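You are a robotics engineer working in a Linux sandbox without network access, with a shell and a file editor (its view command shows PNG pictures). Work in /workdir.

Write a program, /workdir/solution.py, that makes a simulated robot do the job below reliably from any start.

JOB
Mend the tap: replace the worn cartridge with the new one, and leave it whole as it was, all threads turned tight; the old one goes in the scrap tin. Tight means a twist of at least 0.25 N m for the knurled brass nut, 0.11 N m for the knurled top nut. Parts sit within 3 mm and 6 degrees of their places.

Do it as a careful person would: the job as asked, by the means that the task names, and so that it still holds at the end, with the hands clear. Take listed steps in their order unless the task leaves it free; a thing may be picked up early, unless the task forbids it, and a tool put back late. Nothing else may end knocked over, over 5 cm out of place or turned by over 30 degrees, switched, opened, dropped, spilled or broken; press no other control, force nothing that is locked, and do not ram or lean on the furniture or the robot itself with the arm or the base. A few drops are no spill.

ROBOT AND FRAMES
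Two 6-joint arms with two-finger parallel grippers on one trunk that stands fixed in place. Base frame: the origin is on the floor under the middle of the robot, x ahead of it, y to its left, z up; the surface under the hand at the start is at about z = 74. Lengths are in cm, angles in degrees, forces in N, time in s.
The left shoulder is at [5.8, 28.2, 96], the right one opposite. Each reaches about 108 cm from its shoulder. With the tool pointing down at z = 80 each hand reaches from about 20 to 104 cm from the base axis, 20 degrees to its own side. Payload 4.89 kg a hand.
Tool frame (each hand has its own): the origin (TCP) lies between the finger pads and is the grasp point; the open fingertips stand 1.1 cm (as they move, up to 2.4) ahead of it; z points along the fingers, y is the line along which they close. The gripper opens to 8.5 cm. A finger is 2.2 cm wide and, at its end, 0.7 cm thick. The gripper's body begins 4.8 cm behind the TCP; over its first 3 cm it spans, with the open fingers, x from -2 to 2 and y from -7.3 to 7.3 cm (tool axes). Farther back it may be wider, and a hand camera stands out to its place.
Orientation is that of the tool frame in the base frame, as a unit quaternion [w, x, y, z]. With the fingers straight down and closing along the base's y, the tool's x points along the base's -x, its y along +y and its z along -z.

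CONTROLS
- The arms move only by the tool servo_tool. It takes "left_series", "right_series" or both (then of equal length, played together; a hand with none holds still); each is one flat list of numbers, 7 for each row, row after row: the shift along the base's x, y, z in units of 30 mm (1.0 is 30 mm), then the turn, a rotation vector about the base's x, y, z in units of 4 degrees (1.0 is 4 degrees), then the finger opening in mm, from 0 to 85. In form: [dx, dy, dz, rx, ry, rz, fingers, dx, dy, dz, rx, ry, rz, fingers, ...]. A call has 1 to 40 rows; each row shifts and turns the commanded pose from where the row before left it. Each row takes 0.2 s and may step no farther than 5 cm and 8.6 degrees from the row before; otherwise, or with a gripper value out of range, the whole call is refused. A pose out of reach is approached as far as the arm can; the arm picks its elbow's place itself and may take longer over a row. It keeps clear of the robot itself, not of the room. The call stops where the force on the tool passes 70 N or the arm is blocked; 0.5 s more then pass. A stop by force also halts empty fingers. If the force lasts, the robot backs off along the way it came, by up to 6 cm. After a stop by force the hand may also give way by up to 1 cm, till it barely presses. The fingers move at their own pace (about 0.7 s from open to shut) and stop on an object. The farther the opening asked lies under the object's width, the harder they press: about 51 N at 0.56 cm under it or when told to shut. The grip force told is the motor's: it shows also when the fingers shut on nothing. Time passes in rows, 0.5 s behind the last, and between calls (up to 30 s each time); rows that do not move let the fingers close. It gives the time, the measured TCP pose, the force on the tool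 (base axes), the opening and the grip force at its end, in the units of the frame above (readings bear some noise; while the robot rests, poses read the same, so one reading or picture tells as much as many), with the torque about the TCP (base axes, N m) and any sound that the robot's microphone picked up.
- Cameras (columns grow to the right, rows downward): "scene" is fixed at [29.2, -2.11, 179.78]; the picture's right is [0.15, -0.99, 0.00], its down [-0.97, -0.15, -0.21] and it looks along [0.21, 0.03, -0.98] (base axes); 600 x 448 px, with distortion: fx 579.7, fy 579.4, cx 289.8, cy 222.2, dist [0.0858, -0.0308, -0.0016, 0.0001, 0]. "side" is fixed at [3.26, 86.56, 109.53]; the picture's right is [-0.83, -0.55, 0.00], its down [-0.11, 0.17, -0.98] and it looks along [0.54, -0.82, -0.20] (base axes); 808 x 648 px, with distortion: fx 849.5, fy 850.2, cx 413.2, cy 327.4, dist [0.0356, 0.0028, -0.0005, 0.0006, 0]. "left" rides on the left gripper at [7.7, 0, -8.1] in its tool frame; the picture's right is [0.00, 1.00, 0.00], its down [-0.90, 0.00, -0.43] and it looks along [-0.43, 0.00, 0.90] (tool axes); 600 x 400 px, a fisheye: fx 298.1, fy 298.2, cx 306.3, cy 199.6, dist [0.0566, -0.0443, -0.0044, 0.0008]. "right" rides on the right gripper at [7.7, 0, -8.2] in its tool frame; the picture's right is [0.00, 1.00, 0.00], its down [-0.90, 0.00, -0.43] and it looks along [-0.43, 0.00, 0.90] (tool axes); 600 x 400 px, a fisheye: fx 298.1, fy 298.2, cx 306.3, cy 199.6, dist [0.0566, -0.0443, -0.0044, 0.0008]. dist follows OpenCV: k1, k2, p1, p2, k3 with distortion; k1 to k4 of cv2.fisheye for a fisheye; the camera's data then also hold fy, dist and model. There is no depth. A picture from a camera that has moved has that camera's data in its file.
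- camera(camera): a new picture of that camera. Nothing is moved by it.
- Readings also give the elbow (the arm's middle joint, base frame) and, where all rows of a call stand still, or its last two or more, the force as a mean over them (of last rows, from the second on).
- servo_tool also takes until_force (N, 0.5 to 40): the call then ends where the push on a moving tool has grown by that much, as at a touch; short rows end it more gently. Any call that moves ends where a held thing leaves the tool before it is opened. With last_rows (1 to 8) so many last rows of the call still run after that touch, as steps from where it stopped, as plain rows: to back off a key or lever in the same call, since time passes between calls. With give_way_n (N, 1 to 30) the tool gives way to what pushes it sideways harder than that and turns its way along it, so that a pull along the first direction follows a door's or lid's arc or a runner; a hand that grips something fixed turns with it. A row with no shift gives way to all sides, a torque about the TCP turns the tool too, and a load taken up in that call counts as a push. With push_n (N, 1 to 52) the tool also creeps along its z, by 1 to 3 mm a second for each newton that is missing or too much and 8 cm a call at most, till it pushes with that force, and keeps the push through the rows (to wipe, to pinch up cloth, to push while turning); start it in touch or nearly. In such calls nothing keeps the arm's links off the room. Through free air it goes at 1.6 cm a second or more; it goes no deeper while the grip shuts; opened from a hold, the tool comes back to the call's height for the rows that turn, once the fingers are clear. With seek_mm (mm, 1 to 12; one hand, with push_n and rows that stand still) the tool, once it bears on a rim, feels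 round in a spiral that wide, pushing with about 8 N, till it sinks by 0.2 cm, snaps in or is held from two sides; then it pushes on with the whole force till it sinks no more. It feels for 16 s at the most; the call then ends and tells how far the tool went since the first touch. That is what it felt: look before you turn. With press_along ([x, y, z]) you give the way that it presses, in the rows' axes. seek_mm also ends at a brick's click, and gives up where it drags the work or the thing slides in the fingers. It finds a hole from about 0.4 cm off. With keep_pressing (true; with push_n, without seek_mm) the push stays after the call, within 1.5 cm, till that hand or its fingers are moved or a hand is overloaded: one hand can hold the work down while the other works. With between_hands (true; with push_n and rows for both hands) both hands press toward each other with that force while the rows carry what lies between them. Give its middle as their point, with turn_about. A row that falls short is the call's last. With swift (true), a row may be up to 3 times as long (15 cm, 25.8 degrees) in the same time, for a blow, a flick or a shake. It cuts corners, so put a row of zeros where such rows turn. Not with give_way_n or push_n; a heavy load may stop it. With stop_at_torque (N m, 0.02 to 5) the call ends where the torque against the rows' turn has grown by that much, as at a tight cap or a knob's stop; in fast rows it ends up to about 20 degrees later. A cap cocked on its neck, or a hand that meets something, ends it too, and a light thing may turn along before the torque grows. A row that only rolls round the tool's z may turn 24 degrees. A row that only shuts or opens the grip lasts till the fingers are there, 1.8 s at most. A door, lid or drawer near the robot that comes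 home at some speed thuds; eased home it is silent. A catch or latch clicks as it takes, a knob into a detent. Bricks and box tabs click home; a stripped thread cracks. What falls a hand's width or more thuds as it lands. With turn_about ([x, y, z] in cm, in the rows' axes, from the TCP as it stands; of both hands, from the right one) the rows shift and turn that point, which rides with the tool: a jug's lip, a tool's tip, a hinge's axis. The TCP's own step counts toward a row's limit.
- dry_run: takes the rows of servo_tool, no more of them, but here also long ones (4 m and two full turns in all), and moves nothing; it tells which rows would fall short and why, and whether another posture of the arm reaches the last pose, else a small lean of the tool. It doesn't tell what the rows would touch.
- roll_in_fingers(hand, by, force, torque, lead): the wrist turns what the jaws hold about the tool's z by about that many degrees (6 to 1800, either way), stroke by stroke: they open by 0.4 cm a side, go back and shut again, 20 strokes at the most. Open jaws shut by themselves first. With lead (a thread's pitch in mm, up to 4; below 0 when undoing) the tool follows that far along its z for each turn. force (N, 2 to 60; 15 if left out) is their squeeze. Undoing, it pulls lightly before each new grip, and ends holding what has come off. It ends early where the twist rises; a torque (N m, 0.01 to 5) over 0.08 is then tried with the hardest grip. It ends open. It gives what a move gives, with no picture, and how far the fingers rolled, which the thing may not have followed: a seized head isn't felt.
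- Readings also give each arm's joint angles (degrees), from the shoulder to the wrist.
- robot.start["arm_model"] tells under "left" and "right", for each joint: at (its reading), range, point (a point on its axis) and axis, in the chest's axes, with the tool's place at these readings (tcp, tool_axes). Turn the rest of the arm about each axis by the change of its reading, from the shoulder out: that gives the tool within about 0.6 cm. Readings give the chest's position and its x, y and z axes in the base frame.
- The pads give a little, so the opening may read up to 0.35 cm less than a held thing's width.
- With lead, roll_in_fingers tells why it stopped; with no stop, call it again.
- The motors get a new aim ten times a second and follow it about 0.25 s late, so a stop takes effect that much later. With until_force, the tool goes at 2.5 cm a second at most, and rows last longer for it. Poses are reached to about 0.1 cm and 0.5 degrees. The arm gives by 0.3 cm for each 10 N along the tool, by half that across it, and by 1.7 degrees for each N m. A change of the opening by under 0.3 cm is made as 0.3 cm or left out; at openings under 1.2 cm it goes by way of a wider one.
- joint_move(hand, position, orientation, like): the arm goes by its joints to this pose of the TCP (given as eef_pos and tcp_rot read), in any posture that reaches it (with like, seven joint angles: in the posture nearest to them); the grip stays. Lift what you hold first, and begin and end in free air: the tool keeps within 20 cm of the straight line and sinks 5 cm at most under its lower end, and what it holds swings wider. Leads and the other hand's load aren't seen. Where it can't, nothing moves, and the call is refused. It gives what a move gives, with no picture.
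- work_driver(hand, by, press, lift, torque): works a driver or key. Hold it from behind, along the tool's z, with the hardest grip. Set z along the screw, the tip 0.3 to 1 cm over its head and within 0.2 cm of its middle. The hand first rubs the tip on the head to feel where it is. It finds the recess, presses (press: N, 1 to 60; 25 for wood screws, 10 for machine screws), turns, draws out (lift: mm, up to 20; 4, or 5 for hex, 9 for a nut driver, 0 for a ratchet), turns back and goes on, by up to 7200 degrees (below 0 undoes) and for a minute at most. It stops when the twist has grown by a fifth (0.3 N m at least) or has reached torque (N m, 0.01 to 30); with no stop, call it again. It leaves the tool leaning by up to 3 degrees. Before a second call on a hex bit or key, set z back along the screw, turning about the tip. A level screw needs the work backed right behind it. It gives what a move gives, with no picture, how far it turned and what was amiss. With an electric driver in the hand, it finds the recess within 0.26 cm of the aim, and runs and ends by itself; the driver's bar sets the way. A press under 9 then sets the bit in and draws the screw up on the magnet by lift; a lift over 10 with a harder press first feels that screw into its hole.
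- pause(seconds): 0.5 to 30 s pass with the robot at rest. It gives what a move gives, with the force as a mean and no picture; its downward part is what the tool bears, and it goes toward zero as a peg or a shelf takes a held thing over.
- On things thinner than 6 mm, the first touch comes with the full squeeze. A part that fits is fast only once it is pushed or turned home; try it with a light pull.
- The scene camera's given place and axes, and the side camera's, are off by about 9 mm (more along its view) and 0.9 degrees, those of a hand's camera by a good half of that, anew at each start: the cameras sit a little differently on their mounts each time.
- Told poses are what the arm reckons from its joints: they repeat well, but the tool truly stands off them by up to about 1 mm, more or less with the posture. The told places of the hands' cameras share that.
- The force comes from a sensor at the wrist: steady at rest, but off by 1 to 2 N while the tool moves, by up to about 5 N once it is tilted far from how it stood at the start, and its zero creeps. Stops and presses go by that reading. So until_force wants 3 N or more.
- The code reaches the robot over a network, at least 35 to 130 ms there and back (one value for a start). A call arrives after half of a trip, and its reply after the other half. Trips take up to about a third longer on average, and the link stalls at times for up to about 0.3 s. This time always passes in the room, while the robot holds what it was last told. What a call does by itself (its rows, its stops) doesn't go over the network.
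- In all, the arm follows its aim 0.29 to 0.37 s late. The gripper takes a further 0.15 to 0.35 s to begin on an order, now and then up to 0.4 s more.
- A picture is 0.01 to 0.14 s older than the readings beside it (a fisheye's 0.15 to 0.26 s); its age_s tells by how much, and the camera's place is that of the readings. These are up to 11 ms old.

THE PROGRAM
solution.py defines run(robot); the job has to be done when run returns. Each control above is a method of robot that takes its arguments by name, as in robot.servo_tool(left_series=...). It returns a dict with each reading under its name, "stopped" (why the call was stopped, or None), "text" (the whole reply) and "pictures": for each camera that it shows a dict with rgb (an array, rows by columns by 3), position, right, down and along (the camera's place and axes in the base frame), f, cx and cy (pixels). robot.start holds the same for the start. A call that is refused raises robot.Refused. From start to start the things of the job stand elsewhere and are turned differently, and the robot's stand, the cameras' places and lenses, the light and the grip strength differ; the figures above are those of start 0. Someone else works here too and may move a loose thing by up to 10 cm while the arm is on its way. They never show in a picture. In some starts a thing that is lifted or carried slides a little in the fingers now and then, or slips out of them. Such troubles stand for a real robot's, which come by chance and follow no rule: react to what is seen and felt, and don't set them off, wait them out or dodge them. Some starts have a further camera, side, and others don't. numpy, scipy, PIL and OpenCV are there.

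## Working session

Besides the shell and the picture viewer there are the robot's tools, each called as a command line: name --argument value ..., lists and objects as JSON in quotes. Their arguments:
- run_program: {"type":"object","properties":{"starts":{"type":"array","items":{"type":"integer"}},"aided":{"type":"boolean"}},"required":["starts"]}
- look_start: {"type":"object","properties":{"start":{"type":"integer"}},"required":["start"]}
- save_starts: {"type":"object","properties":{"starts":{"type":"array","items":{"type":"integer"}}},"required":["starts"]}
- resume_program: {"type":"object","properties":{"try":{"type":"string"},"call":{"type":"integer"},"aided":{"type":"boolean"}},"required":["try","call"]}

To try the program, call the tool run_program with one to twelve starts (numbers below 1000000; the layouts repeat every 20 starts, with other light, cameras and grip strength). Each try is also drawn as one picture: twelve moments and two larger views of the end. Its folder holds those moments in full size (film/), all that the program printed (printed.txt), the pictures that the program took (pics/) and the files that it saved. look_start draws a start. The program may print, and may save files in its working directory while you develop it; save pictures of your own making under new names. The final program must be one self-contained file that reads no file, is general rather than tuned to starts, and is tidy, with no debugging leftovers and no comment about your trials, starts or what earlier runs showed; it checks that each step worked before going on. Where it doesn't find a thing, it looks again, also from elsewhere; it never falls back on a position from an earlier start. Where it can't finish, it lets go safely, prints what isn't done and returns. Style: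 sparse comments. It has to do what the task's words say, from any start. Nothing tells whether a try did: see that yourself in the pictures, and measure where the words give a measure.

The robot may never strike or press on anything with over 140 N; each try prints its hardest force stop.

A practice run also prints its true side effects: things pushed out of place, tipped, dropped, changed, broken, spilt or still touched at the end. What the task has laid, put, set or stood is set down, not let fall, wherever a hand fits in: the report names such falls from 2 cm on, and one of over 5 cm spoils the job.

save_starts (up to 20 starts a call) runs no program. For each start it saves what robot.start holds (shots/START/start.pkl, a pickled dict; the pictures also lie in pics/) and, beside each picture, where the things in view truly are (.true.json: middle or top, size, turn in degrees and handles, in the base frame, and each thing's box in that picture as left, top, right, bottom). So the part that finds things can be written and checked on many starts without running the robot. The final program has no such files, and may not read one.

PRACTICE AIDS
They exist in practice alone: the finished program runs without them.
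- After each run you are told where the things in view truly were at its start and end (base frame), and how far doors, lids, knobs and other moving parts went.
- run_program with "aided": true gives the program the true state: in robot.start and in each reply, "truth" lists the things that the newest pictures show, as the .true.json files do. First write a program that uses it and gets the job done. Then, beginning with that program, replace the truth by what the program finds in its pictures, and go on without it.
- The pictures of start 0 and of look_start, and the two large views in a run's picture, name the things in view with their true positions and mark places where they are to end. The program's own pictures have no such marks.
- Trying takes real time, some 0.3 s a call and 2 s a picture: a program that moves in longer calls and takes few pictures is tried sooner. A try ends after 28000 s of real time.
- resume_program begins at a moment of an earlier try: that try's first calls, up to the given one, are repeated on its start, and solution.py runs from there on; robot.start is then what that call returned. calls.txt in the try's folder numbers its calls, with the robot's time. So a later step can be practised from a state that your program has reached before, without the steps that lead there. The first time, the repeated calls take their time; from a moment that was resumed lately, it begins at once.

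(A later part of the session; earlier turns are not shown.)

```bash
cd /workdir; cat src/e_job.py
```

```text
class Worker:
    """The arm at the bench: getting about, looking, and moving loose parts."""

    def __init__(self, robot):
        self.robot = robot
        self.arms = [Arm(robot, side) for side in ("right", "left")]
        self.arm, self.bench, self.grasp = self.arms[0], None, None
        self.view_poses, self.old_views, self.fallen = [], [], set()

    # ---- getting about ----

    def margin(self, pose, opening=None, load=None, ignore=()):
        if opening is None:
            opening = self.grasp.width if self.grasp else self.arm.opening
        if load is None:
            load = self.grasp.load if self.grasp else ()
        return self.bench.clearance(self.arm.spheres(pose, opening, load), ignore)

    def sweep(self, path, enough, **options):
        """Least clearance along a path; the search ends once it is under `enough`."""
        poses = [path[0]]
        for a, b in zip(path, path[1:]):
            poses += list(np.linspace(a, b, int(max(norm(b[:3] - a[:3]) / 1.2, norm(b[3:] - a[3:]) / 8)) + 2)[1:])
        least = 3.0
        for pose in poses[::4] + poses:
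            least = min(least, self.margin(pose, **options))
            if least < enough:
                break
        return least

    def route(self, goal):
        start = self.arm.pose
        aside = np.array([*heading(bearing(goal - start) + 90), 0, 0, 0])
        paths = [[start, goal]]
        exits = [[[]] + [[backed(pose, 10)]] * bool(abs(pose[4]) > 10) for pose in (start, goal)]
        for rise, out, into in product((0, 2, 4, 7, 10, 14, 19, 25), *exits):
            first, last = ([pose, *extra] for pose, extra in ((start, out), (goal, into)))
            top = max(first[-1][2], last[-1][2]) + rise
            up, over = (self.within_reach(raised(pose, top - pose[2])) for pose in (first[-1], last[-1]))
            vias = [(up + over) / 2 + bow * aside for bow in (0, 6, -6, 12, -12, 20, -20)]
            vias += [via * [1, 1, 1, 1, 0] for via in vias if via[4]] + self.view_poses[:3]
            paths += [[*first, *a, via, *b, *last[::-1]] for via in vias for a in ([], [up]) for b in ([], [over])]
        paths.sort(key=lambda path: norm(np.diff(path, axis=0)[:, :3] * [1, 1, 1.5]).sum())
        ends = min(self.margin(start), self.margin(goal))
        for margin in np.unique(np.minimum((1.6, 0.6, 0.25), ends - 0.15))[::-1]:
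            for path in paths:
                if self.sweep(path, margin) >= margin:
                    return path[1:]
        raise Setback("there is no free way for the hand")

    def go(self, goal, trim=False):
        if self.margin(goal) < 0.1:
            raise Setback("the hand has no room where it should go")
        if self.arm.move(*self.route(goal), step=2.5 if self.grasp else 3.0, rest=2):
            raise Setback("the hand met something on its way")
        self.arm.trim(1 if trim else 4)
        self.check_grip()

    def within_reach(self, pose):
        """The pose, drawn toward the shoulder and tilted outward until the arm reaches it."""
        pose = np.array(pose, float)
        for _ in range(40):
            if self.arm.joints(pose) is not None:
                break
            pose += [*(-0.7 * heading(bearing(pose[:2] - self.arm.base[:2]))), 0, 0, 1.5]
        return pose

    def back_off(self):
        """Get the empty hand out of a tight spot, the way that leaves it most room."""
        arm = self.arm
        if self.margin(arm.pose) < 2.0 or arm.pose[2] < self.bench.table + HOVER:
            way = max((raised, backed), key=lambda way: sum(self.margin(way(arm.pose, by)) for by in (2, 4, HOVER)))
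            arm.move(way(arm.pose, HOVER), step=1.0)

    # ---- looking ----

    def find_tap(self):
        table = 74.0
        for arm in self.arms:
            arm.move(arm.at(z=table + 42))
        found, pairs = [], []
        for x, y, tilt in ((46, 16, 20), (50, 24, 35), (55, 14, 25), (42, 14, 0)):
            for arm in self.arms:
                arm.move([x, -y * arm.inward, table + 42, 0, tilt], rest=2)
            shots = [arm.look() for arm in self.arms]
            if not found:
                shots.append(Shot(self.robot.camera(camera="scene")["pictures"]["scene"]))
            found += [find_badge(shot, (72, 0), 40, table + TAP_HEIGHT) for shot in shots]
            pairs = [((a + b) / 2, first * second) for (a, first), (b, second) in combinations(found, 2)
                     if norm(a - b) < 4.5 and min(first, second) > 0.012]
            if any(score > 0.0025 for _, score in pairs):
                break
        if not pairs:
            raise Failed("the tap is not to be seen")
        return at_height(max(pairs, key=lambda pair: pair[1])[0], table)

    def overview(self, poses):
        self.arm.opening = 6.0
        shots = []
        for pose in poses:
            if self.bench:
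                self.go(pose)
            else:
                self.arm.move(pose, rest=2)
            shots.append(self.arm.look())
        return shots

    def map_bench(self, shots):
        bench = self.bench
        wood = bare_map(shots, bench.points, bench.table) > 0
        bench.bare = ndimage.binary_opening(ndimage.binary_closing(wood, np.ones((2, 2))))
        for thing, finder, put, least in (("leaflet", find_leaflet, bench.put_leaflet, 0.38),
                                          ("wall", find_wall, bench.put_wall, 0.24), ("tin", find_tin, bench.put_tin, 0.45)):
            centre, angle, score = finder(shots, bench.tap)
            note(finder.__name__, centre, angle, score)  # DEV
            if score > (least if thing == "tin" or thing in bench.places else least / 2):
                put(centre, angle)
            elif thing == "tin":
                bench.remove(thing)

    def set_up(self, tap, shots):
        self.bench = Bench(tap)
        self.map_bench(shots)
        place, score = follow(NEW, shots, standing(find_cartridge(shots, tap), tap[2]), 1.6, (1.2, 0.8))
        note("cartridge", place.at, score)  # DEV
        if score > GLIMPSED:
            self.bench.put(NEW, place)

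    def survey(self):
        tap = self.find_tap()
        spans = [norm(tap[:2] - arm.base[:2]) for arm in self.arms]
        if spans[0] > 87.3 and spans[1] < spans[0]:
            self.arms.reverse()
        self.arm, idle = self.arms
        idle.move([32, -48 * idle.inward, tap[2] + 42, 0, 0])
        self.view_poses = [self.within_reach([*(tap + offset), yaw, 5]) for *offset, yaw in VIEWS]
        shots = self.old_views = self.overview(self.view_poses)
        badges = [measure_badge(shot, tap, 4, tap[2] + TAP_HEIGHT) for shot in shots]
        tap[:2] = np.mean([b for b in badges if b is not None] or [tap[:2]], 0)
        self.set_up(tap, shots)

        close = []
        for dx, dy, dz, yaw in ((0, -9, 27, 0), (0, 0, 22.5, 60), (0, 0, 22.5, 120), (0, 0, 18.5, 120), (-3, -4, 20.5, 90),
                                (-2, -3, 19, 15), (0, 0, 18.5, 15), (0, 0, 21, 45)):
            pose = self.within_reach([*(tap + [dx, dy, dz]), yaw, 0])
            if self.margin(pose) > 0.8:
                self.go(pose)
                close.append(self.arm.look())
        for touched in (False, True):
            solved = calibrate(shots + close, tap, tap[2] + TAP_HEIGHT)
            if solved is None:
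                raise Setback("the top nut cannot be measured")
            self.arm.mount, tap[:2] = solved
            self.set_up(tap, shots)
            if not touched:
                tap[2] += self.feel(TAP_HEIGHT, 0.0)

    def refresh(self, needed):
        """Look the bench over, and find again each loose part that is not where it was."""
        bench = self.bench
        shots = self.overview(self.view_poses[:3])
        self.map_bench(shots)
        missing = [part for part in PARTS if part not in bench.places]
        for part in PARTS:
            if part not in missing and not bench.on_tap(part):
                score = follow(part, shots, bench.places[part], 0.4, (1.0,))[1]
                note("still", part.name, score)  # DEV
                if score < GLIMPSED:
                    bench.remove(part)
        for part in PARTS:
            if part not in bench.places:
                found = self.search(part, shots, part in missing and part is needed)
                if found is not None:
                    bench.put(part, found)
                elif part is needed:
                    raise Setback(f"the {part.name} is not to be seen")
        if all(part in bench.places for part in PARTS):
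            self.old_views[:len(shots)] = shots

    def can_see(self, pose, spot):
        sight = np.linspace(hand_frame(pose).apply(CAMERA), spot, 14)[:-2]
        loose = tuple(part for part in PARTS if not self.bench.on_tap(part) or spot[2] > self.bench.table + 4)
        return self.margin(pose) > 1.6 and self.bench.clearance(at_radius(sight, 1.1), loose) > 0

    def close_looks(self, spot):
        """Pictures of a spot from up to four sides."""
        self.arm.opening = 6.0
        shots = []
        for side in (-90, 0, 90, 165):
            poses = [np.array([*(spot - distance * attitude(side + turn, tilt)[:, 2]), side + turn, tilt])
                     for distance in (9, 13, 18, 24) for tilt in (20, 0, -20, 40) for turn in (0, 30, -30)]
            pose = next((pose for pose in poses if self.can_see(pose, spot)), None)
            if pose is not None:
                self.go(pose)
                shots.append(self.arm.look())
        return shots

    def inspect(self, part, rough, least=SEEN):
        """Exact place of a part that lies near the given one, or None."""
        bench = self.bench
        spot = at_height(rough.apply(middle(part)), bench.table)
        shots = self.close_looks(spot + [0, 0, 1.5])
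        spot[2] += TIN_FLOOR * bench.in_tin(spot)
        place, score = locate(part, shots, spot, 1.8, 0.2, hints=[rough]) if shots else (None, 0)
        if shots and score < 0.45:
            farther, better = locate(part, shots, spot, 5.4, 0.3)
            if better > max(score + 0.03, SEEN) and bench.admits(part, farther):
                place, score = farther, better
        note("inspect", part.name, spot, place and (place.at, place.axes[:, 2], place.turn), score)  # DEV
        if score < least - 0.04 * (part in CARTRIDGES) or not bench.admits(part, place):
            return None
        if place.lean > 6:
            return place
        floor = spot[2] if place.at[2] < spot[2] + 0.6 else place.at[2]
        last = place if part is HANDLE else bench.places.get(part, bench.former.get(part, place))
        return resting(part, at_height(place.apply(middle(part)), floor), last.turn)

    def suspects(self, part, shots):
        """Places where something new lies that could be the part, the likeliest first."""
        bench = self.bench
        points = grid(bench.points.mean((0, 1)), 42, 0.25)
        known = np.concatenate([cloud for thing, cloud in bench.clouds.items() if thing not in ("plate", "tin")])
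        change = changes(self.old_views, shots, at_height(points, bench.table + 1.0), known)
        change *= (norm(points - self.arm.base[:2]) < 100) & (points[..., 0] > bench.edge())
        change = ring_mean(change, 0.25, 0, thickness(part) / 2)
        found = []
        for _ in range(6):
            centre, strength = peak(change, points)
            if strength > 0.08:
                change[norm(points - centre) < 3.5] = 0
                place, score = locate(part, shots, at_height(centre, bench.table), 2.4, 0.3, (1.2,))
                note("suspect", part.name, centre, strength, place.at, place.lean, score)  # DEV
                if score > 0.2 and bench.admits(part, place):
                    found.append((score + 0.3 * min(strength, 0.5), place))
        return [place for _, place in sorted(found, key=lambda entry: -entry[0])[:2]]

    def search(self, part, shots, dropped):
        """Find a part on the bench or, if it was dropped, on the tap; adds further views to `shots` if needed."""
        bench = self.bench
        for views in (3, len(VIEWS)):
            shots += self.overview(self.view_poses[len(shots):views])
            candidates = self.suspects(part, shots)
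            if part in bench.former:
                candidates.append(bench.former[part])
            if part is NEW:
                candidates.append(standing(find_cartridge(shots, bench.tap), bench.table))
            for rough in candidates:
                place = self.inspect(part, rough)
                if place is not None:
                    return place
            if dropped and views == 3:
                close = self.close_looks(bench.tap + [0, 0, max(part.seat, 9) + 2.5])
                place, score = locate_perched(part, close, bench.tap) if close else (None, 0)
                note("perched", part.name, place and (place.at, place.lean, place.turn), score)  # DEV
                if score > SEEN:
                    return place
        for nook in bench.nooks():
            close = self.close_looks(nook + [0, 0, 1.5])
            rough, score = locate(part, close, nook, 4.5, 0.3) if close else (None, 0)
            note("nook", part.name, nook, rough and (rough.at, rough.lean), score)  # DEV
            place = self.inspect(part, rough) if score > GLIMPSED else None
            if place is not None:
                return place
        return None

    # ---- gripping ----

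    def check_grip(self):
        if self.grasp and abs(self.arm.gap - self.grasp.width) > 0.35:
            raise Setback(f"the {self.grasp.part.name} is not in the fingers as it should be")

    def grip(self, grasp, squeeze=0.7):
        self.arm.fingers(grasp.width - (0.45 if grasp.part is RING else squeeze))
        self.grasp, self.arm.loaded = grasp, True
        self.check_grip()

    def release(self, by=1.8):
        width = self.grasp.width
        self.grasp, self.arm.loaded = None, False
        self.arm.fingers(width + by)

    def close_in(self, *poses):
        """Bring the open hand round a part; nothing may be in its way."""
        if self.arm.move(*poses, step=0.5, until_force=7) and norm(self.arm.pose[:3] - poses[-1][:3]) > 0.25:
            raise Setback("the fingers met something on the way to a part")

    def lower(self, z, force=4.0, above=1.5, below=0.5, step=0.3):
        """Lower the hand till it bears; returns how far above z that was."""
        arm = self.arm
        if arm.pose[2] > z + above + 0.1:
            arm.move(arm.at(z=z + above), step=0.5, until_force=max(force, 6))
        if arm.move(arm.at(z=z - below), step=step, until_force=force) and arm.pose[2] > z + 0.3:
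            arm.move(arm.at(z=z - below), step=step / 2, until_force=force)
        return arm.read("eef_pos")[2] - z

    def feel(self, height, opening):
        """Touch the top of the tap with the fingertips; returns how far it stands above the given height."""
        arm, z = self.arm, self.bench.table + height + fingertips(opening)
        if norm(arm.pose[:2] - self.bench.tap[:2]) > 0.5 or abs(arm.opening - opening) > 0.1:
< truncated lines 302-599 >
...f.plain_grasp(part, place)):
                return
            if not (in_tin and self.tip_up(part, place, turn, in_tin)
                    or part is HANDLE and place.lean > 135 and self.turn_over(place)
                    or on_edge(part, place) and self.topple(place)
                    or self.tip_up(part, place, turn)
                    or self.make_room(part) or self.slide_out(part)):
                break
        raise Setback(f"the hand cannot get at the {part.name}")

    def take(self, part, yaws=YAWS):
        """Pick up a standing part from straight above, after a last look; False if there is no room for that."""
        known = self.bench.places[part]
        grasp = self.plain_grasp(part, known, yaws)
        if grasp is None:
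            return False
        self.arm.opening = grasp.opening
        self.go(raised(grasp.pose, HOVER))
        place, score = follow(part, [self.arm.look()], known, 1.6)
        note("see", part.name, place.at, place.turn, score)  # DEV
        if score < SEEN:
            self.bench.remove(part)
            raise Setback(f"the {part.name} is not where it was")
        self.bench.put(part, place)
        if norm(place.at - known.at) > 0.6:
            raise Setback(f"the {part.name} has shifted")
        self.pick(Grasp(part, place, grip_pose(part, place, grasp.pose[3] + wrap(place.turn - known.turn))))
        return True


class Job(Worker):
    """The steps of the repair."""

    # ---- threads ----

    def twist(self, count=1):
        readings = [self.arm.read("wrist_torque")[2]]
        for _ in range(count - 1):
            self.arm.send([self.arm.row()])
            readings.append(self.arm.read("wrist_torque")[2])
        return float(np.mean(readings))

    def new_stroke(self, z, yaw):
        """Let go of a nut, turn the hand back and grip again; returns the torque sensor's zero."""
        arm, grasp = self.arm, self.grasp
        self.release(1.0)
        arm.move(arm.at(yaw=yaw), arm.at(z=z, yaw=yaw))
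        arm.trim()
        if grasp.part is TOP_NUT: self.snap("stroke", grasp.part)  # DEV
        zero = self.twist()
        self.grip(grasp)
        return zero

    def comes_free(self):
        arm = self.arm
        start, before = arm.pose.copy(), arm.read("eef_pos")[2]
        arm.move(arm.at(z=before + 0.4), rest=1)
        if arm.read("eef_pos")[2] > before + 0.25:
            return True
        arm.move(start)
        return False

    def unscrew(self, part, low, high):
        arm, base = self.arm, self.arm.pose[2]
        for turned in np.arange(high - low, 2200, high - low):
            if arm.move(arm.at(yaw=high)):
                break
            self.check_grip()
            if turned >= 700 and self.comes_free():
                return
            self.new_stroke(base + part.pitch * min(turned / 360, 3), low)
        raise Setback(f"the {part.name} does not come off")

    def tighten(self, part, low, high):
        """Run a nut down its thread, the last part in short steps, till the wrist feels that it is tight."""
        arm, base = self.arm, self.bench.table + part.seat + part.hold + 3 * part.pitch
        if abs(arm.pose[2] - base) > 0.2:
            self.new_stroke(base, high)
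        zeros, turned, twist, slow = [self.twist(2)], 0.0, 0.0, False
        arm.move(arm.at(z=arm.pose[2] - 0.12))
        while turned < 1500:
            before = arm.pose[3]
            if slow or turned > 1030:
                arm.move(arm.at(yaw=before - (3 if twist > 0.3 * part.twist else 6)), rest=1)
            else:
                goal = arm.at(yaw=max(low, before - (1040 - turned)))
                slow = bool(arm.move(goal, turn_step=16, rest=1, stop_at_torque=max(0.8 * part.twist, 0.2)))
            turned += before - arm.pose[3]
            twist = self.twist() - np.median(zeros[-5:])
            note("twist", part.name, turned, twist, arm.force, float(arm.read("grip_force")), slow)  # DEV
            if twist > part.twist and self.twist(3) - np.median(zeros[-5:]) > 0.9 * part.twist:
                return
            if slow and abs(twist) < 0.2 * part.twist:
                slow = False
            if arm.pose[3] < low + 3:
                zeros.append(self.new_stroke(base - part.pitch * min(turned / 360, 3), high))
        raise Setback(f"the {part.name} does not tighten")

    # ---- taking apart ----

    def seize(self, part, yaw=None):
        """Grip a part that is on the tap; returns the pose above it in which it would be clear."""
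        place, self.arm.opening = self.bench.places[part], part.width + 1.8
        if yaw is None:
            yaw = self.tap_yaw(self.arm.opening, 15, wrap(place.turn + 180) + HANDLE_GRIPS if part is HANDLE else YAWS)
        grasp = Grasp(part, place, grip_pose(part, place, yaw))
        hover = raised(grasp.pose, max(self.bench.table + TAP_HOVER - grasp.pose[2], 3.0) + (part in CARTRIDGES))
        self.go(hover, trim=True)
        self.close_in(grasp.pose)
        self.grip(grasp)
        return hover

    def pull_off(self, part):
        arm, bench = self.arm, self.bench
        screwed = part.pitch and norm(bench.places[part].at[:2] - bench.tap[:2]) < 0.4
        low, high = self.stroke_range(part.width + 1.8) if screwed else (None, None)
        hover = self.seize(part, low)
        if screwed:
            self.unscrew(part, low, high)
        self.snap("gripped", part)  # DEV
        arm.move(arm.at(z=arm.pose[2] + 1.8), step=0.3)
        note("pulled", part.name, arm.force, arm.gap)  # DEV
        self.check_grip()
        bench.remove(part)
        arm.move(arm.at(z=hover[2]), step=1.2)
        self.check_grip()

    def take_off(self, part):
        if self.bench.on_tap(part):
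            self.pull_off(part)
            self.park()
        elif 45 < self.bench.places[part].lean < 135:
            self.rearrange(part)

    def scrap(self, part):
        bench = self.bench
        for _ in range(4):
            if "tin" not in bench.places:
                raise Setback("the scrap tin is not to be seen")
            if bench.on_tap(part):
                self.pull_off(part)
                self.park(in_tin=True)
            elif not bench.in_tin(bench.clouds[part]):
                self.rearrange(part, in_tin=True)
            elif part in self.fallen:
                self.fallen.remove(part)
                self.tip_up(part, bench.places[part], 0.0, in_tin=True)
            else:
                return
            self.refresh(part)
        raise Setback("the worn cartridge is not in the scrap tin")

    # ---- putting together ----

    def read_turn(self, part):
        """Look straight down on the new cartridge or the handle; returns its place with the way it points, or None."""
        arm, known, seated = self.arm, self.bench.places[part], self.bench.on_tap(part)
        arm.opening = 4.2
        top = known.apply([6.5, 0, 5] if part is HANDLE else [0, 0, part.height])
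        poses = [np.array([*(top + at_height(7.4 * heading(yaw), height)), yaw, 0])
                 for height in (3.2, 5.7, 9.2) for yaw in sorted(YAWS[::2], key=lambda yaw: abs(yaw - 30))]
        for pose in [pose for pose in poses if self.margin(pose) > 1.3][:3]:
            self.go(pose)
            shot = arm.look()
            place, score = follow(part, [shot], known, 0.2 if seated else 1.0)
            note("turn", part.name, place.at, place.turn, score, part is NEW and find_lug(shot, place.at, known.at[2] + SHOULDER, seated))  # DEV
            if part is HANDLE and score > SEEN:
                return place
            if part is NEW and (lug := find_lug(shot, place.at, known.at[2] + SHOULDER, seated)):
                return standing(lug[0], known.at[2], lug[1])
        return None

    def square_up(self, part):
        """Turn a fitted part within its play till it points along the spout."""
        for _ in range(3):
            place = self.read_turn(part)
            if place is None or abs(wrap(180 - place.turn)) < 2.2:
                return
            hover = self.seize(part)
            self.arm.move(self.arm.at(yaw=hover[3] + np.clip(wrap(180 - place.turn), -6, 6)), rest=2)
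            self.release()
            self.arm.move(self.arm.at(z=hover[2]))

    def fetch(self, part):
        """Take a part so that it can go on the tap the way round that it belongs."""
        bench = self.bench
        self.take_off(part)
        at_tap = np.array([yaw for yaw in YAWS[1:-1] if self.tap_room(part.width + 1.8, yaw) > 1.0])
        for _ in range(5):
            place = bench.places[part]
            if part is NEW:
                place = self.read_turn(NEW) if self.plain_grasp(NEW, place) else None
                bench.put(NEW, place or bench.places[NEW])
            turn = wrap(180 - bench.places[part].turn)
            if place and not part.pitch and self.take(part, wrap(at_tap - turn)):
                return
            if part is not NEW and self.take(part):
                return
            self.rearrange(part, turn * (part is NEW))
        raise Setback(f"the {part.name} cannot be taken the right way round")

    def slide(self):
        """How far the held part has slid down in the fingers."""
        grasp, pose = self.grasp, self.arm.measured()
        shots, place = [self.arm.look()], grasp.place_at(pose)
        rough, _ = scan(grasp.part, shots, place, at_height(np.zeros((23, 2)), np.linspace(-1.8, 0.4, 23)))
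        drop = place.at[2] - refine(grasp.part, shots, rough, FREE[[2]])[0].at[2]
        note("slide", grasp.part.name, drop, refine(grasp.part, shots, rough, FREE[[2]])[1])  # DEV
        return drop if drop > 0.25 else 0.0

    def ease_on(self, z):
        """Lower the held part to a height, trying round about where it catches on an edge."""
        arm, aim = self.arm, self.arm.pose.copy()
        slack = 0.32 + 1.3 * self.slide()
        tries = [(0, 0, 0)] + [(*(radius * heading(angle)), turn) for radius, first in ((0.12, 0), (0.22, 30))
                               for angle, turn in zip(first + np.array([0, 180, 60, 240, 120, 300]), (0, 0, 3, -3, -3, 3))]
        for dx, dy, turn in tries:
            if dx or dy:
                arm.move(raised(arm.pose, 0.5))
                arm.move([aim[0] + dx, aim[1] + dy, arm.pose[2], aim[3] + turn, 0], rest=1)
                arm.trim()
            miss = self.lower(z, 6.0, above=0.5 + slack, below=0.4)
            note("ease", self.grasp.part.name, dx, dy, turn, miss)  # DEV
            self.check_grip()
            if miss < slack:
                arm.pose[:2] = aim[:2]
                if arm.pose[2] < z + miss - 0.08:
                    arm.move(arm.at(z=z + miss - 0.05))
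                return
        arm.move(arm.at(z=aim[2]), step=1.2)
        raise Setback(f"the {self.grasp.part.name} does not go on")

    def press_home(self, part, face, opening):
        """Push a part down with the fingertips on one of its faces; returns how far it still stands proud."""
        arm, z = self.arm, self.bench.table + part.seat + face + fingertips(opening)
        self.release(1.0)
        arm.move(arm.at(z=z + 3.5))
        arm.fingers(opening)
        arm.trim()
        for forces in ((32,), (28, 46)):
            self.lower(z, above=2.5, below=0.3)
            for force in forces:
                arm.push(force)
            note("pushed", part.name, arm.pose[2] - z, arm.force)  # DEV
            arm.move(raised(arm.pose, 1.2))
            arm.trim()
            proud = self.feel(part.seat + face, opening)
            note("proud", part.name, proud)  # DEV
            if proud < 0.07:
                break
        return proud

    def put_on(self, part):
        arm, bench = self.arm, self.bench
        self.fetch(part)
        yaw = wrap(arm.pose[3] + 180 - self.grasp.place_at(arm.pose).turn)
        if part.pitch:
            low, yaw = self.stroke_range(self.grasp.opening)
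        elif part in (DOME, RING) and self.tap_room(self.grasp.opening, yaw) < 0.9:
            yaw = self.tap_yaw(self.grasp.opening, arm.pose[3])
        self.go(raised(self.over_tap(yaw), part is NEW), trim=True)
        home = bench.table + part.seat + part.hold
        self.ease_on(home + (3.2 if part is NEW else 3 * part.pitch))
        bench.put(part, bench.seat(part))
        if part is NEW:
            self.lower(home, 15, below=0.2)
            proud = self.press_home(part, NECK_TOP, 1.6)
        elif part is DOME:
            proud = self.press_home(part, part.height, 2.9)
        elif part.pitch:
            self.tighten(part, low, yaw)
            self.release()
            arm.move(raised(arm.pose, 3))
            opening = 0.0 if part is TOP_NUT else 2.9
            arm.fingers(opening)
            proud = self.feel(part.seat + part.height, opening)
        else:
            proud = 0.0
            self.release()
        note("fitted", part.name, proud)  # DEV
        arm.move(arm.at(z=bench.table + TAP_HOVER))
        self.snap("after", part)  # DEV
        if proud > 0.25:
            bench.put(part, bench.seat(part).nudged((0, 0, proud)))
            raise Setback(f"the {part.name} does not sit home")
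        if part in (NEW, HANDLE):
            self.square_up(part)

    # ---- the whole job ----

    def recover(self):
        """Set down what is still held, and get the hand clear."""
        arm, grasp = self.arm, self.grasp
        if grasp and (abs(arm.gap - grasp.width) > 0.35 or grasp.part in self.bench.places):
            self.fallen.add(grasp.part)
            self.release(1.0)
        if self.grasp:
            self.park()
        if self.bench:
            self.back_off()

    def attempt(self, step, *parts):
        for again in range(7):
            try:
                if again:
                    self.recover()
                if parts:
                    self.refresh(*parts)
                return step(*parts)
            except Setback as setback:
                print(f"trying again: {setback}")
                note("SETBACK", setback)  # DEV
        raise Failed("too many setbacks")

    def steps(self):
        return ([("look the bench over", self.survey)]
                + [(f"take off the {part.name}", self.take_off, part) for part in STACK]
                + [("put the worn cartridge in the scrap tin", self.scrap, WORN)]
                + [(f"fit the {part.name}", self.put_on, part) for part in (NEW, *reversed(STACK))]
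                + [("check the scrap tin", self.scrap, WORN)])


def run(robot):
    job = Job(robot)
    steps = job.steps()
    try:
        while steps:
            note("STEP", steps[0][0])  # DEV
            job.attempt(*steps[0][1:])
            steps.pop(0)
        print("The tap is mended.")
    except (Failed, robot.Refused) as trouble:
        note("FAILED", trouble)  # DEV
        print(f"Stopped: {trouble}. Not done: {'; '.join(step[0] for step in steps)}.")
        with suppress(Setback, robot.Refused):
            job.recover()
```

```bash
cd /workdir; sed -n 300,602p src/e_job.py
```

```text
        arm, z = self.arm, self.bench.table + height + fingertips(opening)
        if norm(arm.pose[:2] - self.bench.tap[:2]) > 0.5 or abs(arm.opening - opening) > 0.1:
            arm.opening = opening
            self.go(self.over_tap(self.tap_yaw(opening, arm.pose[3])), trim=True)
        return self.lower(z, above=1.0, below=1.2, step=0.15)

    # ---- room at the tap ----

    def over_tap(self, yaw):
        return np.array([*self.bench.tap[:2], self.bench.table + TAP_HOVER, yaw, 0])

    def tap_room(self, opening, yaw):
        stack = tuple(thing for thing in self.bench.places if self.bench.on_tap(thing))
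        return self.sweep([raised(self.over_tap(yaw), -8), self.over_tap(yaw)], 0, opening=opening, load=(), ignore=stack)

    def tap_yaw(self, opening, wish, choices=YAWS):
        rooms = [self.tap_room(opening, yaw) for yaw in choices]
        best = np.argmax(np.minimum(rooms, 1.5) - np.abs(np.array(choices) - wish) / 90)
        if rooms[best] < 0.2:
            raise Setback("the hand has no room at the tap")
        return choices[best]

    def stroke_range(self, opening):
        """Lowest and highest yaw of a turning stroke that stays clear of everything."""
        rooms = np.minimum([self.tap_room(opening, yaw) for yaw in YAWS], 1.2)
        options = [(rooms[i:i + n + 1].min(), YAWS[i], YAWS[i + n]) for n in (8, 6, 4) for i in range(len(YAWS) - n)]
        room, low, high = max(options, key=lambda o: o[0] + (o[2] - o[1]) / 100 - abs(o[1] + o[2] - 120) / 2000)
        if room < 0.2:
            raise Setback("the hand has no room to turn at the tap")
        return low, high

    # ---- loose parts ----

    def access(self, grasp, ways):
        """Give a grasp the first of the ways out that is free; returns the room on it."""
        ignore = (grasp.part,)
        if self.margin(grasp.pose, grasp.width, (), ignore) < 0.15:
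            return 0.0
        least = min(0.3, self.margin(grasp.pose, grasp.width, grasp.load, ignore) - 0.15)
        for grasp.opening in (grasp.width + 1.8, grasp.width + 0.9):
            for grasp.way in ways if self.margin(grasp.pose, grasp.opening, (), ignore) > 0.3 else ():
                path = [grasp.pose] + [shifted(grasp.pose, shift) for shift in grasp.way]
                room = self.sweep(path, 0.3, opening=grasp.opening, load=(), ignore=ignore)
                if room > 0.3 and self.sweep(path, least, opening=grasp.width, load=grasp.load, ignore=ignore) >= least:
                    return room
        return 0.0

    def plain_grasp(self, part, place, yaws=YAWS):
        """The best way of taking a standing part from straight above, or None."""
        if part is HANDLE:
            yaws = wrap(place.turn + 180) + HANDLE_GRIPS
        grasps = [Grasp(part, place, grip_pose(part, place, yaw)) for yaw in yaws]
        rooms = [self.access(grasp, [grasp.way]) for grasp in grasps]
        merits = [min(room, 1.5) - abs(yaw - 30) / 120 if room else -9 for room, yaw in zip(rooms, yaws)]
        return grasps[np.argmax(merits)] if place.lean < 6 and any(rooms) else None

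    def odd_grasps(self, part, place, goal):
        """Ways to take a part however it lies, each with the tilt that brings its lean to `goal`."""
        top, found = place.axes[:, 2], []
        yaws = YAWS if top[2] ** 2 > 0.96 else [wrap(bearing(top) + turn) for turn in (0, 180)]
        if part is HANDLE:
            yaws = [yaw for yaw in np.r_[yaws, place.turn, wrap(place.turn + 180)] if abs(wrap(yaw - place.turn, 180)) < 31]
        for yaw, tilt in product(yaws, np.arange(-60, 61, 7.5)):
            lean = np.degrees(np.arctan2(-top[:2] @ heading(yaw), top[2]))
            final = min((wrap(tilt + end - lean) for end in (goal, -goal)), key=abs)
            if abs(final) > 61 or (abs(final - tilt) < 30 and tilt % 15):
                continue
            if place.lean < 25:
                grasp = Grasp(part, place, grip_pose(part, place, yaw, tilt))
            else:
                grasp = Grasp(part, place, pinch_pose(part, place, yaw, tilt, final), thickness(part))
            room = self.access(grasp, ways_out(grasp.pose))
            if room:
                found.append((min(room, 1.2) - (tilt ** 2 + final ** 2) / 2000 - len(grasp.way) / 4, grasp, final))
        return [entry[1:] for entry in sorted(found, key=lambda entry: -entry[0])]

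    def edge_grasps(self, part, place):
        """Ways to take a standing part off the middle of the pads, and draw it away from what it stands against."""
        found = []
        for yaw, side in product(YAWS, (1, -1)):
            away = at_height(side * heading(yaw), 0.0)
            grasp = Grasp(part, place, shifted(grip_pose(part, place, yaw), 0.6 * away))
            room = self.access(grasp, [[2 * away + [0, 0, 0.4], 2.5 * away + [0, 0, HOVER]]])
            if room:
                found.append((room, grasp))
        return [(grasp, 0.0) for _, grasp in sorted(found, key=lambda entry: -entry[0])]

    def spare_grasps(self, part, place):
        """Ways to move a part just as it lies: by the neck, by the lever, or by its two faces."""
        lying, tilts = 45 < place.lean < 135, range(-45, 46, 15)
        if lying and part in CARTRIDGES:
            point, width, yaw, tilts = place.apply([0, 0, 5.5]), part.width, bearing(place.axes[:, 2]), [0]
        elif lying and part is not DOME:
            point, width, yaw = place.apply([0, 0, part.height / 2]) + [0, 0, 0.5], part.height, bearing(place.axes[:, 2]) + 90
        elif part is HANDLE:
            point, width, yaw = place.apply([5, 0, 0.9]), 2 * lever_half(4.5), place.turn
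        else:
            return self.edge_grasps(part, place) if place.lean < 6 else []
        poses = [backed(np.array([*(point + [0, 0, finger_drop(tilt) - 0.6]), wrap(yaw + turn), tilt]), fingertips(width))
                 for tilt in sorted(tilts, key=abs) for turn in (0, 180)]
        grasps = [Grasp(part, place, pose, width) for pose in poses]
        return [(grasp, grasp.pose[4]) for grasp in grasps if self.access(grasp, ways_out(grasp.pose))]

    def parking(self, grasp, tilt, wish, in_tin=False):
        """A pose in which a part can be set down on bare wood or in the tin, or None."""
        bench, part = self.bench, grasp.part
        room = bench.room()
        yaws = sorted(YAWS[::2], key=lambda yaw: abs(yaw - wish) + abs(yaw - 30) / 2)
        over_origin = [grasp.pose_over(np.zeros(3), yaw, tilt) for yaw in yaws]
        space = 4.5 if grasp.place_at(over_origin[0]).lean < 6 else 9.0
        spots = bench.tin_spots() if in_tin else bench.free_spots(max(part.width / 2, 1.9), space)
        for least, spot, pose in product((1.3, 0.5), spots, over_origin):
            pose = shifted(pose, spot)
            options = dict(opening=grasp.opening, load=grasp.load, ignore=(part,))
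            if self.arm.joints(raised(pose, 12 * least)) is None or self.margin(pose, **options) < least:
                continue
            place = grasp.place_at(pose)
            points = place.apply(shape(part))
            fits = bench.in_tin(points) if in_tin else room[bench.cells(points)].min() > 1.4
            if fits and self.sweep([pose, raised(pose, HOVER)], least, **options) >= least:
                if in_tin or self.is_handy(part, place):
                    return pose
        return None

    def is_handy(self, part, place):
        """Whether a part in this place could be taken, or tipped further toward upright."""
        if place.lean < 6:
            return self.plain_grasp(part, place) is not None
        if part is HANDLE and place.lean > 135:
            return bool(self.hub_grasps(place))
        return on_edge(part, place) or bool(self.odd_grasps(part, place, 90 * (place.lean > 135)))

    def hub_grasps(self, place):
        """Ways to take the upturned handle with the hand leaning away from its lever."""
        grasps = [Grasp(HANDLE, place, pinch_pose(HANDLE, place, wrap(place.turn + 180 * (tilt < 0)), tilt, tilt))
                  for tilt in (-45, 45, -35, 35)]
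        return [grasp for grasp in grasps if self.access(grasp, ways_out(grasp.pose))]

    def pick(self, grasp, squeeze=0.7):
        arm, path = self.arm, [shifted(grasp.pose, shift) for shift in grasp.way]
        arm.opening = grasp.opening
        self.go(path[-1], trim=True)
        self.close_in(*path[-2::-1], grasp.pose)
        self.bench.remove(grasp.part)
        self.grip(grasp, squeeze)
        self.snap("gripped", grasp.part)  # DEV
        arm.move(*path, step=1.2)
        self.check_grip()

    def set_down(self, pose):
        arm, grasp = self.arm, self.grasp
        self.go(raised(pose, 3.5))
        self.snap("carried", grasp.part)  # DEV
        miss = self.lower(pose[2], below=0.8)
        note("set down", grasp.part.name, pose, miss)  # DEV
        if miss > (4.2 if grasp.part is HANDLE else 2.1):
            arm.move(raised(pose, HOVER))
            self.bench.put(f"something at {pose[:2].round()}", standing(pose, self.bench.table), cylinder(3, 0, 3))
            raise Setback(f"something is in the way of the {grasp.part.name}")
        self.release()
        self.bench.put(grasp.part, grasp.place_at(pose))
        self.fallen.discard(grasp.part)
        arm.move(raised(pose, HOVER), step=1.5)

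    def park(self, in_tin=False):
        """Set down what the hand holds, the way up that it was taken."""
        pose = self.parking(self.grasp, self.grasp.pose[4], self.arm.pose[3], in_tin)
        if pose is None and in_tin:
            return self.park()
        if pose is None:
            raise Setback(f"there is no free place for the {self.grasp.part.name}")
        self.set_down(pose)

    def tip_up(self, part, place, turn, in_tin=False):
        """Move a loose part to a better place, tipping it toward upright on the way; False if there is no room."""
        goals = [0] if place.lean < 45 else [0, 90] if place.lean < 135 else [180] if part is HANDLE else [90, 180]
        for goal in [*goals, None]:
            for grasp, tilt in (self.spare_grasps(part, place) if goal is None else self.odd_grasps(part, place, goal))[:4]:
                pose = self.parking(grasp, tilt, grasp.pose[3] + turn, in_tin)
                if pose is not None:
                    note("rearrange", part.name, goal, grasp.pose, grasp.way, pose)  # DEV
                    self.pick(grasp)
                    self.set_down(pose)
                    return True
        return False

    def turn_over(self, place):
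        """Stand the upturned handle on the tip of its lever and swing the hub down about that tip."""
        for grasp in self.hub_grasps(place):
            yaw, tilt = grasp.pose[3], grasp.pose[4] - np.copysign(90, grasp.pose[4])
            upright = standing((0, 0), 0, place.turn + 180)
            final = Grasp(HANDLE, upright, pinch_pose(HANDLE, upright, yaw, tilt, tilt))
            pose = self.parking(final, tilt, yaw)
            if pose is None:
                continue
            lever = final.place_at(pose).axes[:, 0] * [1, 1, 0]
            swing = [LEVER_TIP * (np.sin(angle) * lever + [0, 0, 1 - np.cos(angle)]) for angle in np.radians(range(8, 73, 8))]
            start = grasp.pose_over(final.place_at(pose).at + LEVER_TIP * lever, *pose[3:])
            path = [raised(start, 3.5), start, *(shifted(start, -way) for way in swing)]
            if self.sweep(path, 0.3, opening=grasp.opening) < 0.3:
                continue
            note("flip", grasp.pose, grasp.way, start, pose)  # DEV
            self.pick(grasp, 0.3)
            self.go(raised(start, 3.5))
            self.snap("carried", HANDLE)  # DEV
            self.lower(start[2], 6.0, below=1.5)
            start = raised(self.arm.pose, -0.15)
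            self.arm.move(*(shifted(start, -way) for way in swing), until_force=30)
            note("swung", self.arm.pose - start, self.arm.force, self.arm.gap)  # DEV
            self.snap("swung", HANDLE)  # DEV
            self.release()
            self.bench.put(HANDLE, final.place_at(pose))
            self.arm.move(raised(self.arm.pose, HOVER), step=1.5)
            return True
        return False

    def make_room(self, part):
        """Move away a loose part that lies close to this one; False if there is none to be had."""
        bench = self.bench
        for other in bench.neighbours(part, 5.0):
            if self.take(other):
                bench.reserve(part, 5.5)
                self.park()
                return True
        return False

    def reach_in(self, poses, way, opening, part, above=0.0):
        """Take the fingertips to, or above, the first of the poses from which they can move some way; returns it."""
        for pose in poses:
            entry, end = raised(pose, above), shifted(pose, way)
            if (self.sweep([entry, backed(entry, 6)], 0.2, opening=opening) > 0.2
                    and self.sweep([pose, end, backed(end, 6)], 0.3, opening=opening, ignore=(part,)) > 0.3):
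                self.arm.opening = opening
                self.go(backed(entry, 6), trim=True)
                self.close_in(entry)
                return pose
        return None

    def shove(self, part, way):
        """Push a part along the table with the shut fingers behind it; False if there is no room for that."""
        arm, place = self.arm, self.bench.places[part]
        for tips, gap in push_points(part, place, way):
            travel = way * (1 + gap / norm(way))
            pose = self.reach_in(fingertip_poses([tips], 0.0), travel, 0.0, part)
            if pose is not None:
                note("shove", part.name, place.at, place.axes[:, 2], pose, way, gap)  # DEV
                arm.move(shifted(pose, travel), step=0.4, until_force=10)
                return True
        return False

    def drag(self, part, way):
        """Draw a part along the table with the fingertips on top of it; False if there is no room for that."""
        arm, place = self.arm, self.bench.places[part]
        for tops, opening in drag_points(part, place):
            pose = self.reach_in(fingertip_poses(tops, opening), way, opening, part, 1.0)
            if pose is not None:
                note("drag", part.name, place.at, place.axes[:, 2], pose, way)  # DEV
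                self.lower(pose[2], below=0.8, step=0.15)
                arm.move(raised(arm.pose, -0.1), rest=1)
                arm.move(shifted(arm.pose, way), step=0.4, until_force=15)
                return True
        return False

    def topple(self, place):
        """Push the handle from its edge over onto its underside; False if there is no room for that."""
        way = -3.6 * place.axes[:, 2] * [1, 1, 0]
        flat = resting(HANDLE, at_height(place.apply(middle(HANDLE)) + 0.7 * way, self.bench.table), place.turn)
        poses = fingertip_poses([place.apply([0, 0, HANDLE.height + 1.5]) + [0, 0, 1.0]], 0.0)
        if self.plain_grasp(HANDLE, flat) is None or (pose := self.reach_in(poses, way, 0.0, HANDLE)) is None:
            return False
        note("topple", place.at, place.axes[:, 2], pose, way)  # DEV
        self.arm.move(shifted(pose, way), step=0.4, until_force=10)
        self.arm.move(backed(self.arm.pose, 6), step=1.0)
        self.bench.put(HANDLE, flat)
        return True

    def slide_out(self, part):
        """Slide a part that the fingers cannot get round toward the open; False if that cannot be done."""
        bench = self.bench
        place, options = bench.places[part], []
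        for gain, way in bench.escapes(part, self.arm.base):
            rolls = 45 < place.lean < 135 and abs(way @ place.axes[:, 2]) < 0.9 * norm(way)
            options += [(gain, self.shove, way), (gain * (0.15 if rolls else 0.9), self.drag, way)]
        for _, method, way in sorted(options, key=lambda option: -option[0]):
            if method(part, way):
                bench.put(part, place.nudged(0.7 * way))
                self.arm.move(backed(self.arm.pose, 6), step=1.0)
                return True
        return False

    def rearrange(self, part, turn=0.0, in_tin=False):
        """Move a loose part, in as many steps as it takes, into the tin or to where it stands upright and free."""
        bench = self.bench
        for moves in range(8):
            place = self.inspect(part, bench.places[part], (SEEN + GLIMPSED) / 2)
            if place is None:
                bench.remove(part)
                raise Setback(f"the {part.name} is not where it was")
            bench.put(part, place)
            if moves and (bench.in_tin(bench.clouds[part]) if in_tin else self.plain_grasp(part, place)):
                return
            if not (in_tin and self.tip_up(part, place, turn, in_tin)
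                    or part is HANDLE and place.lean > 135 and self.turn_over(place)
```

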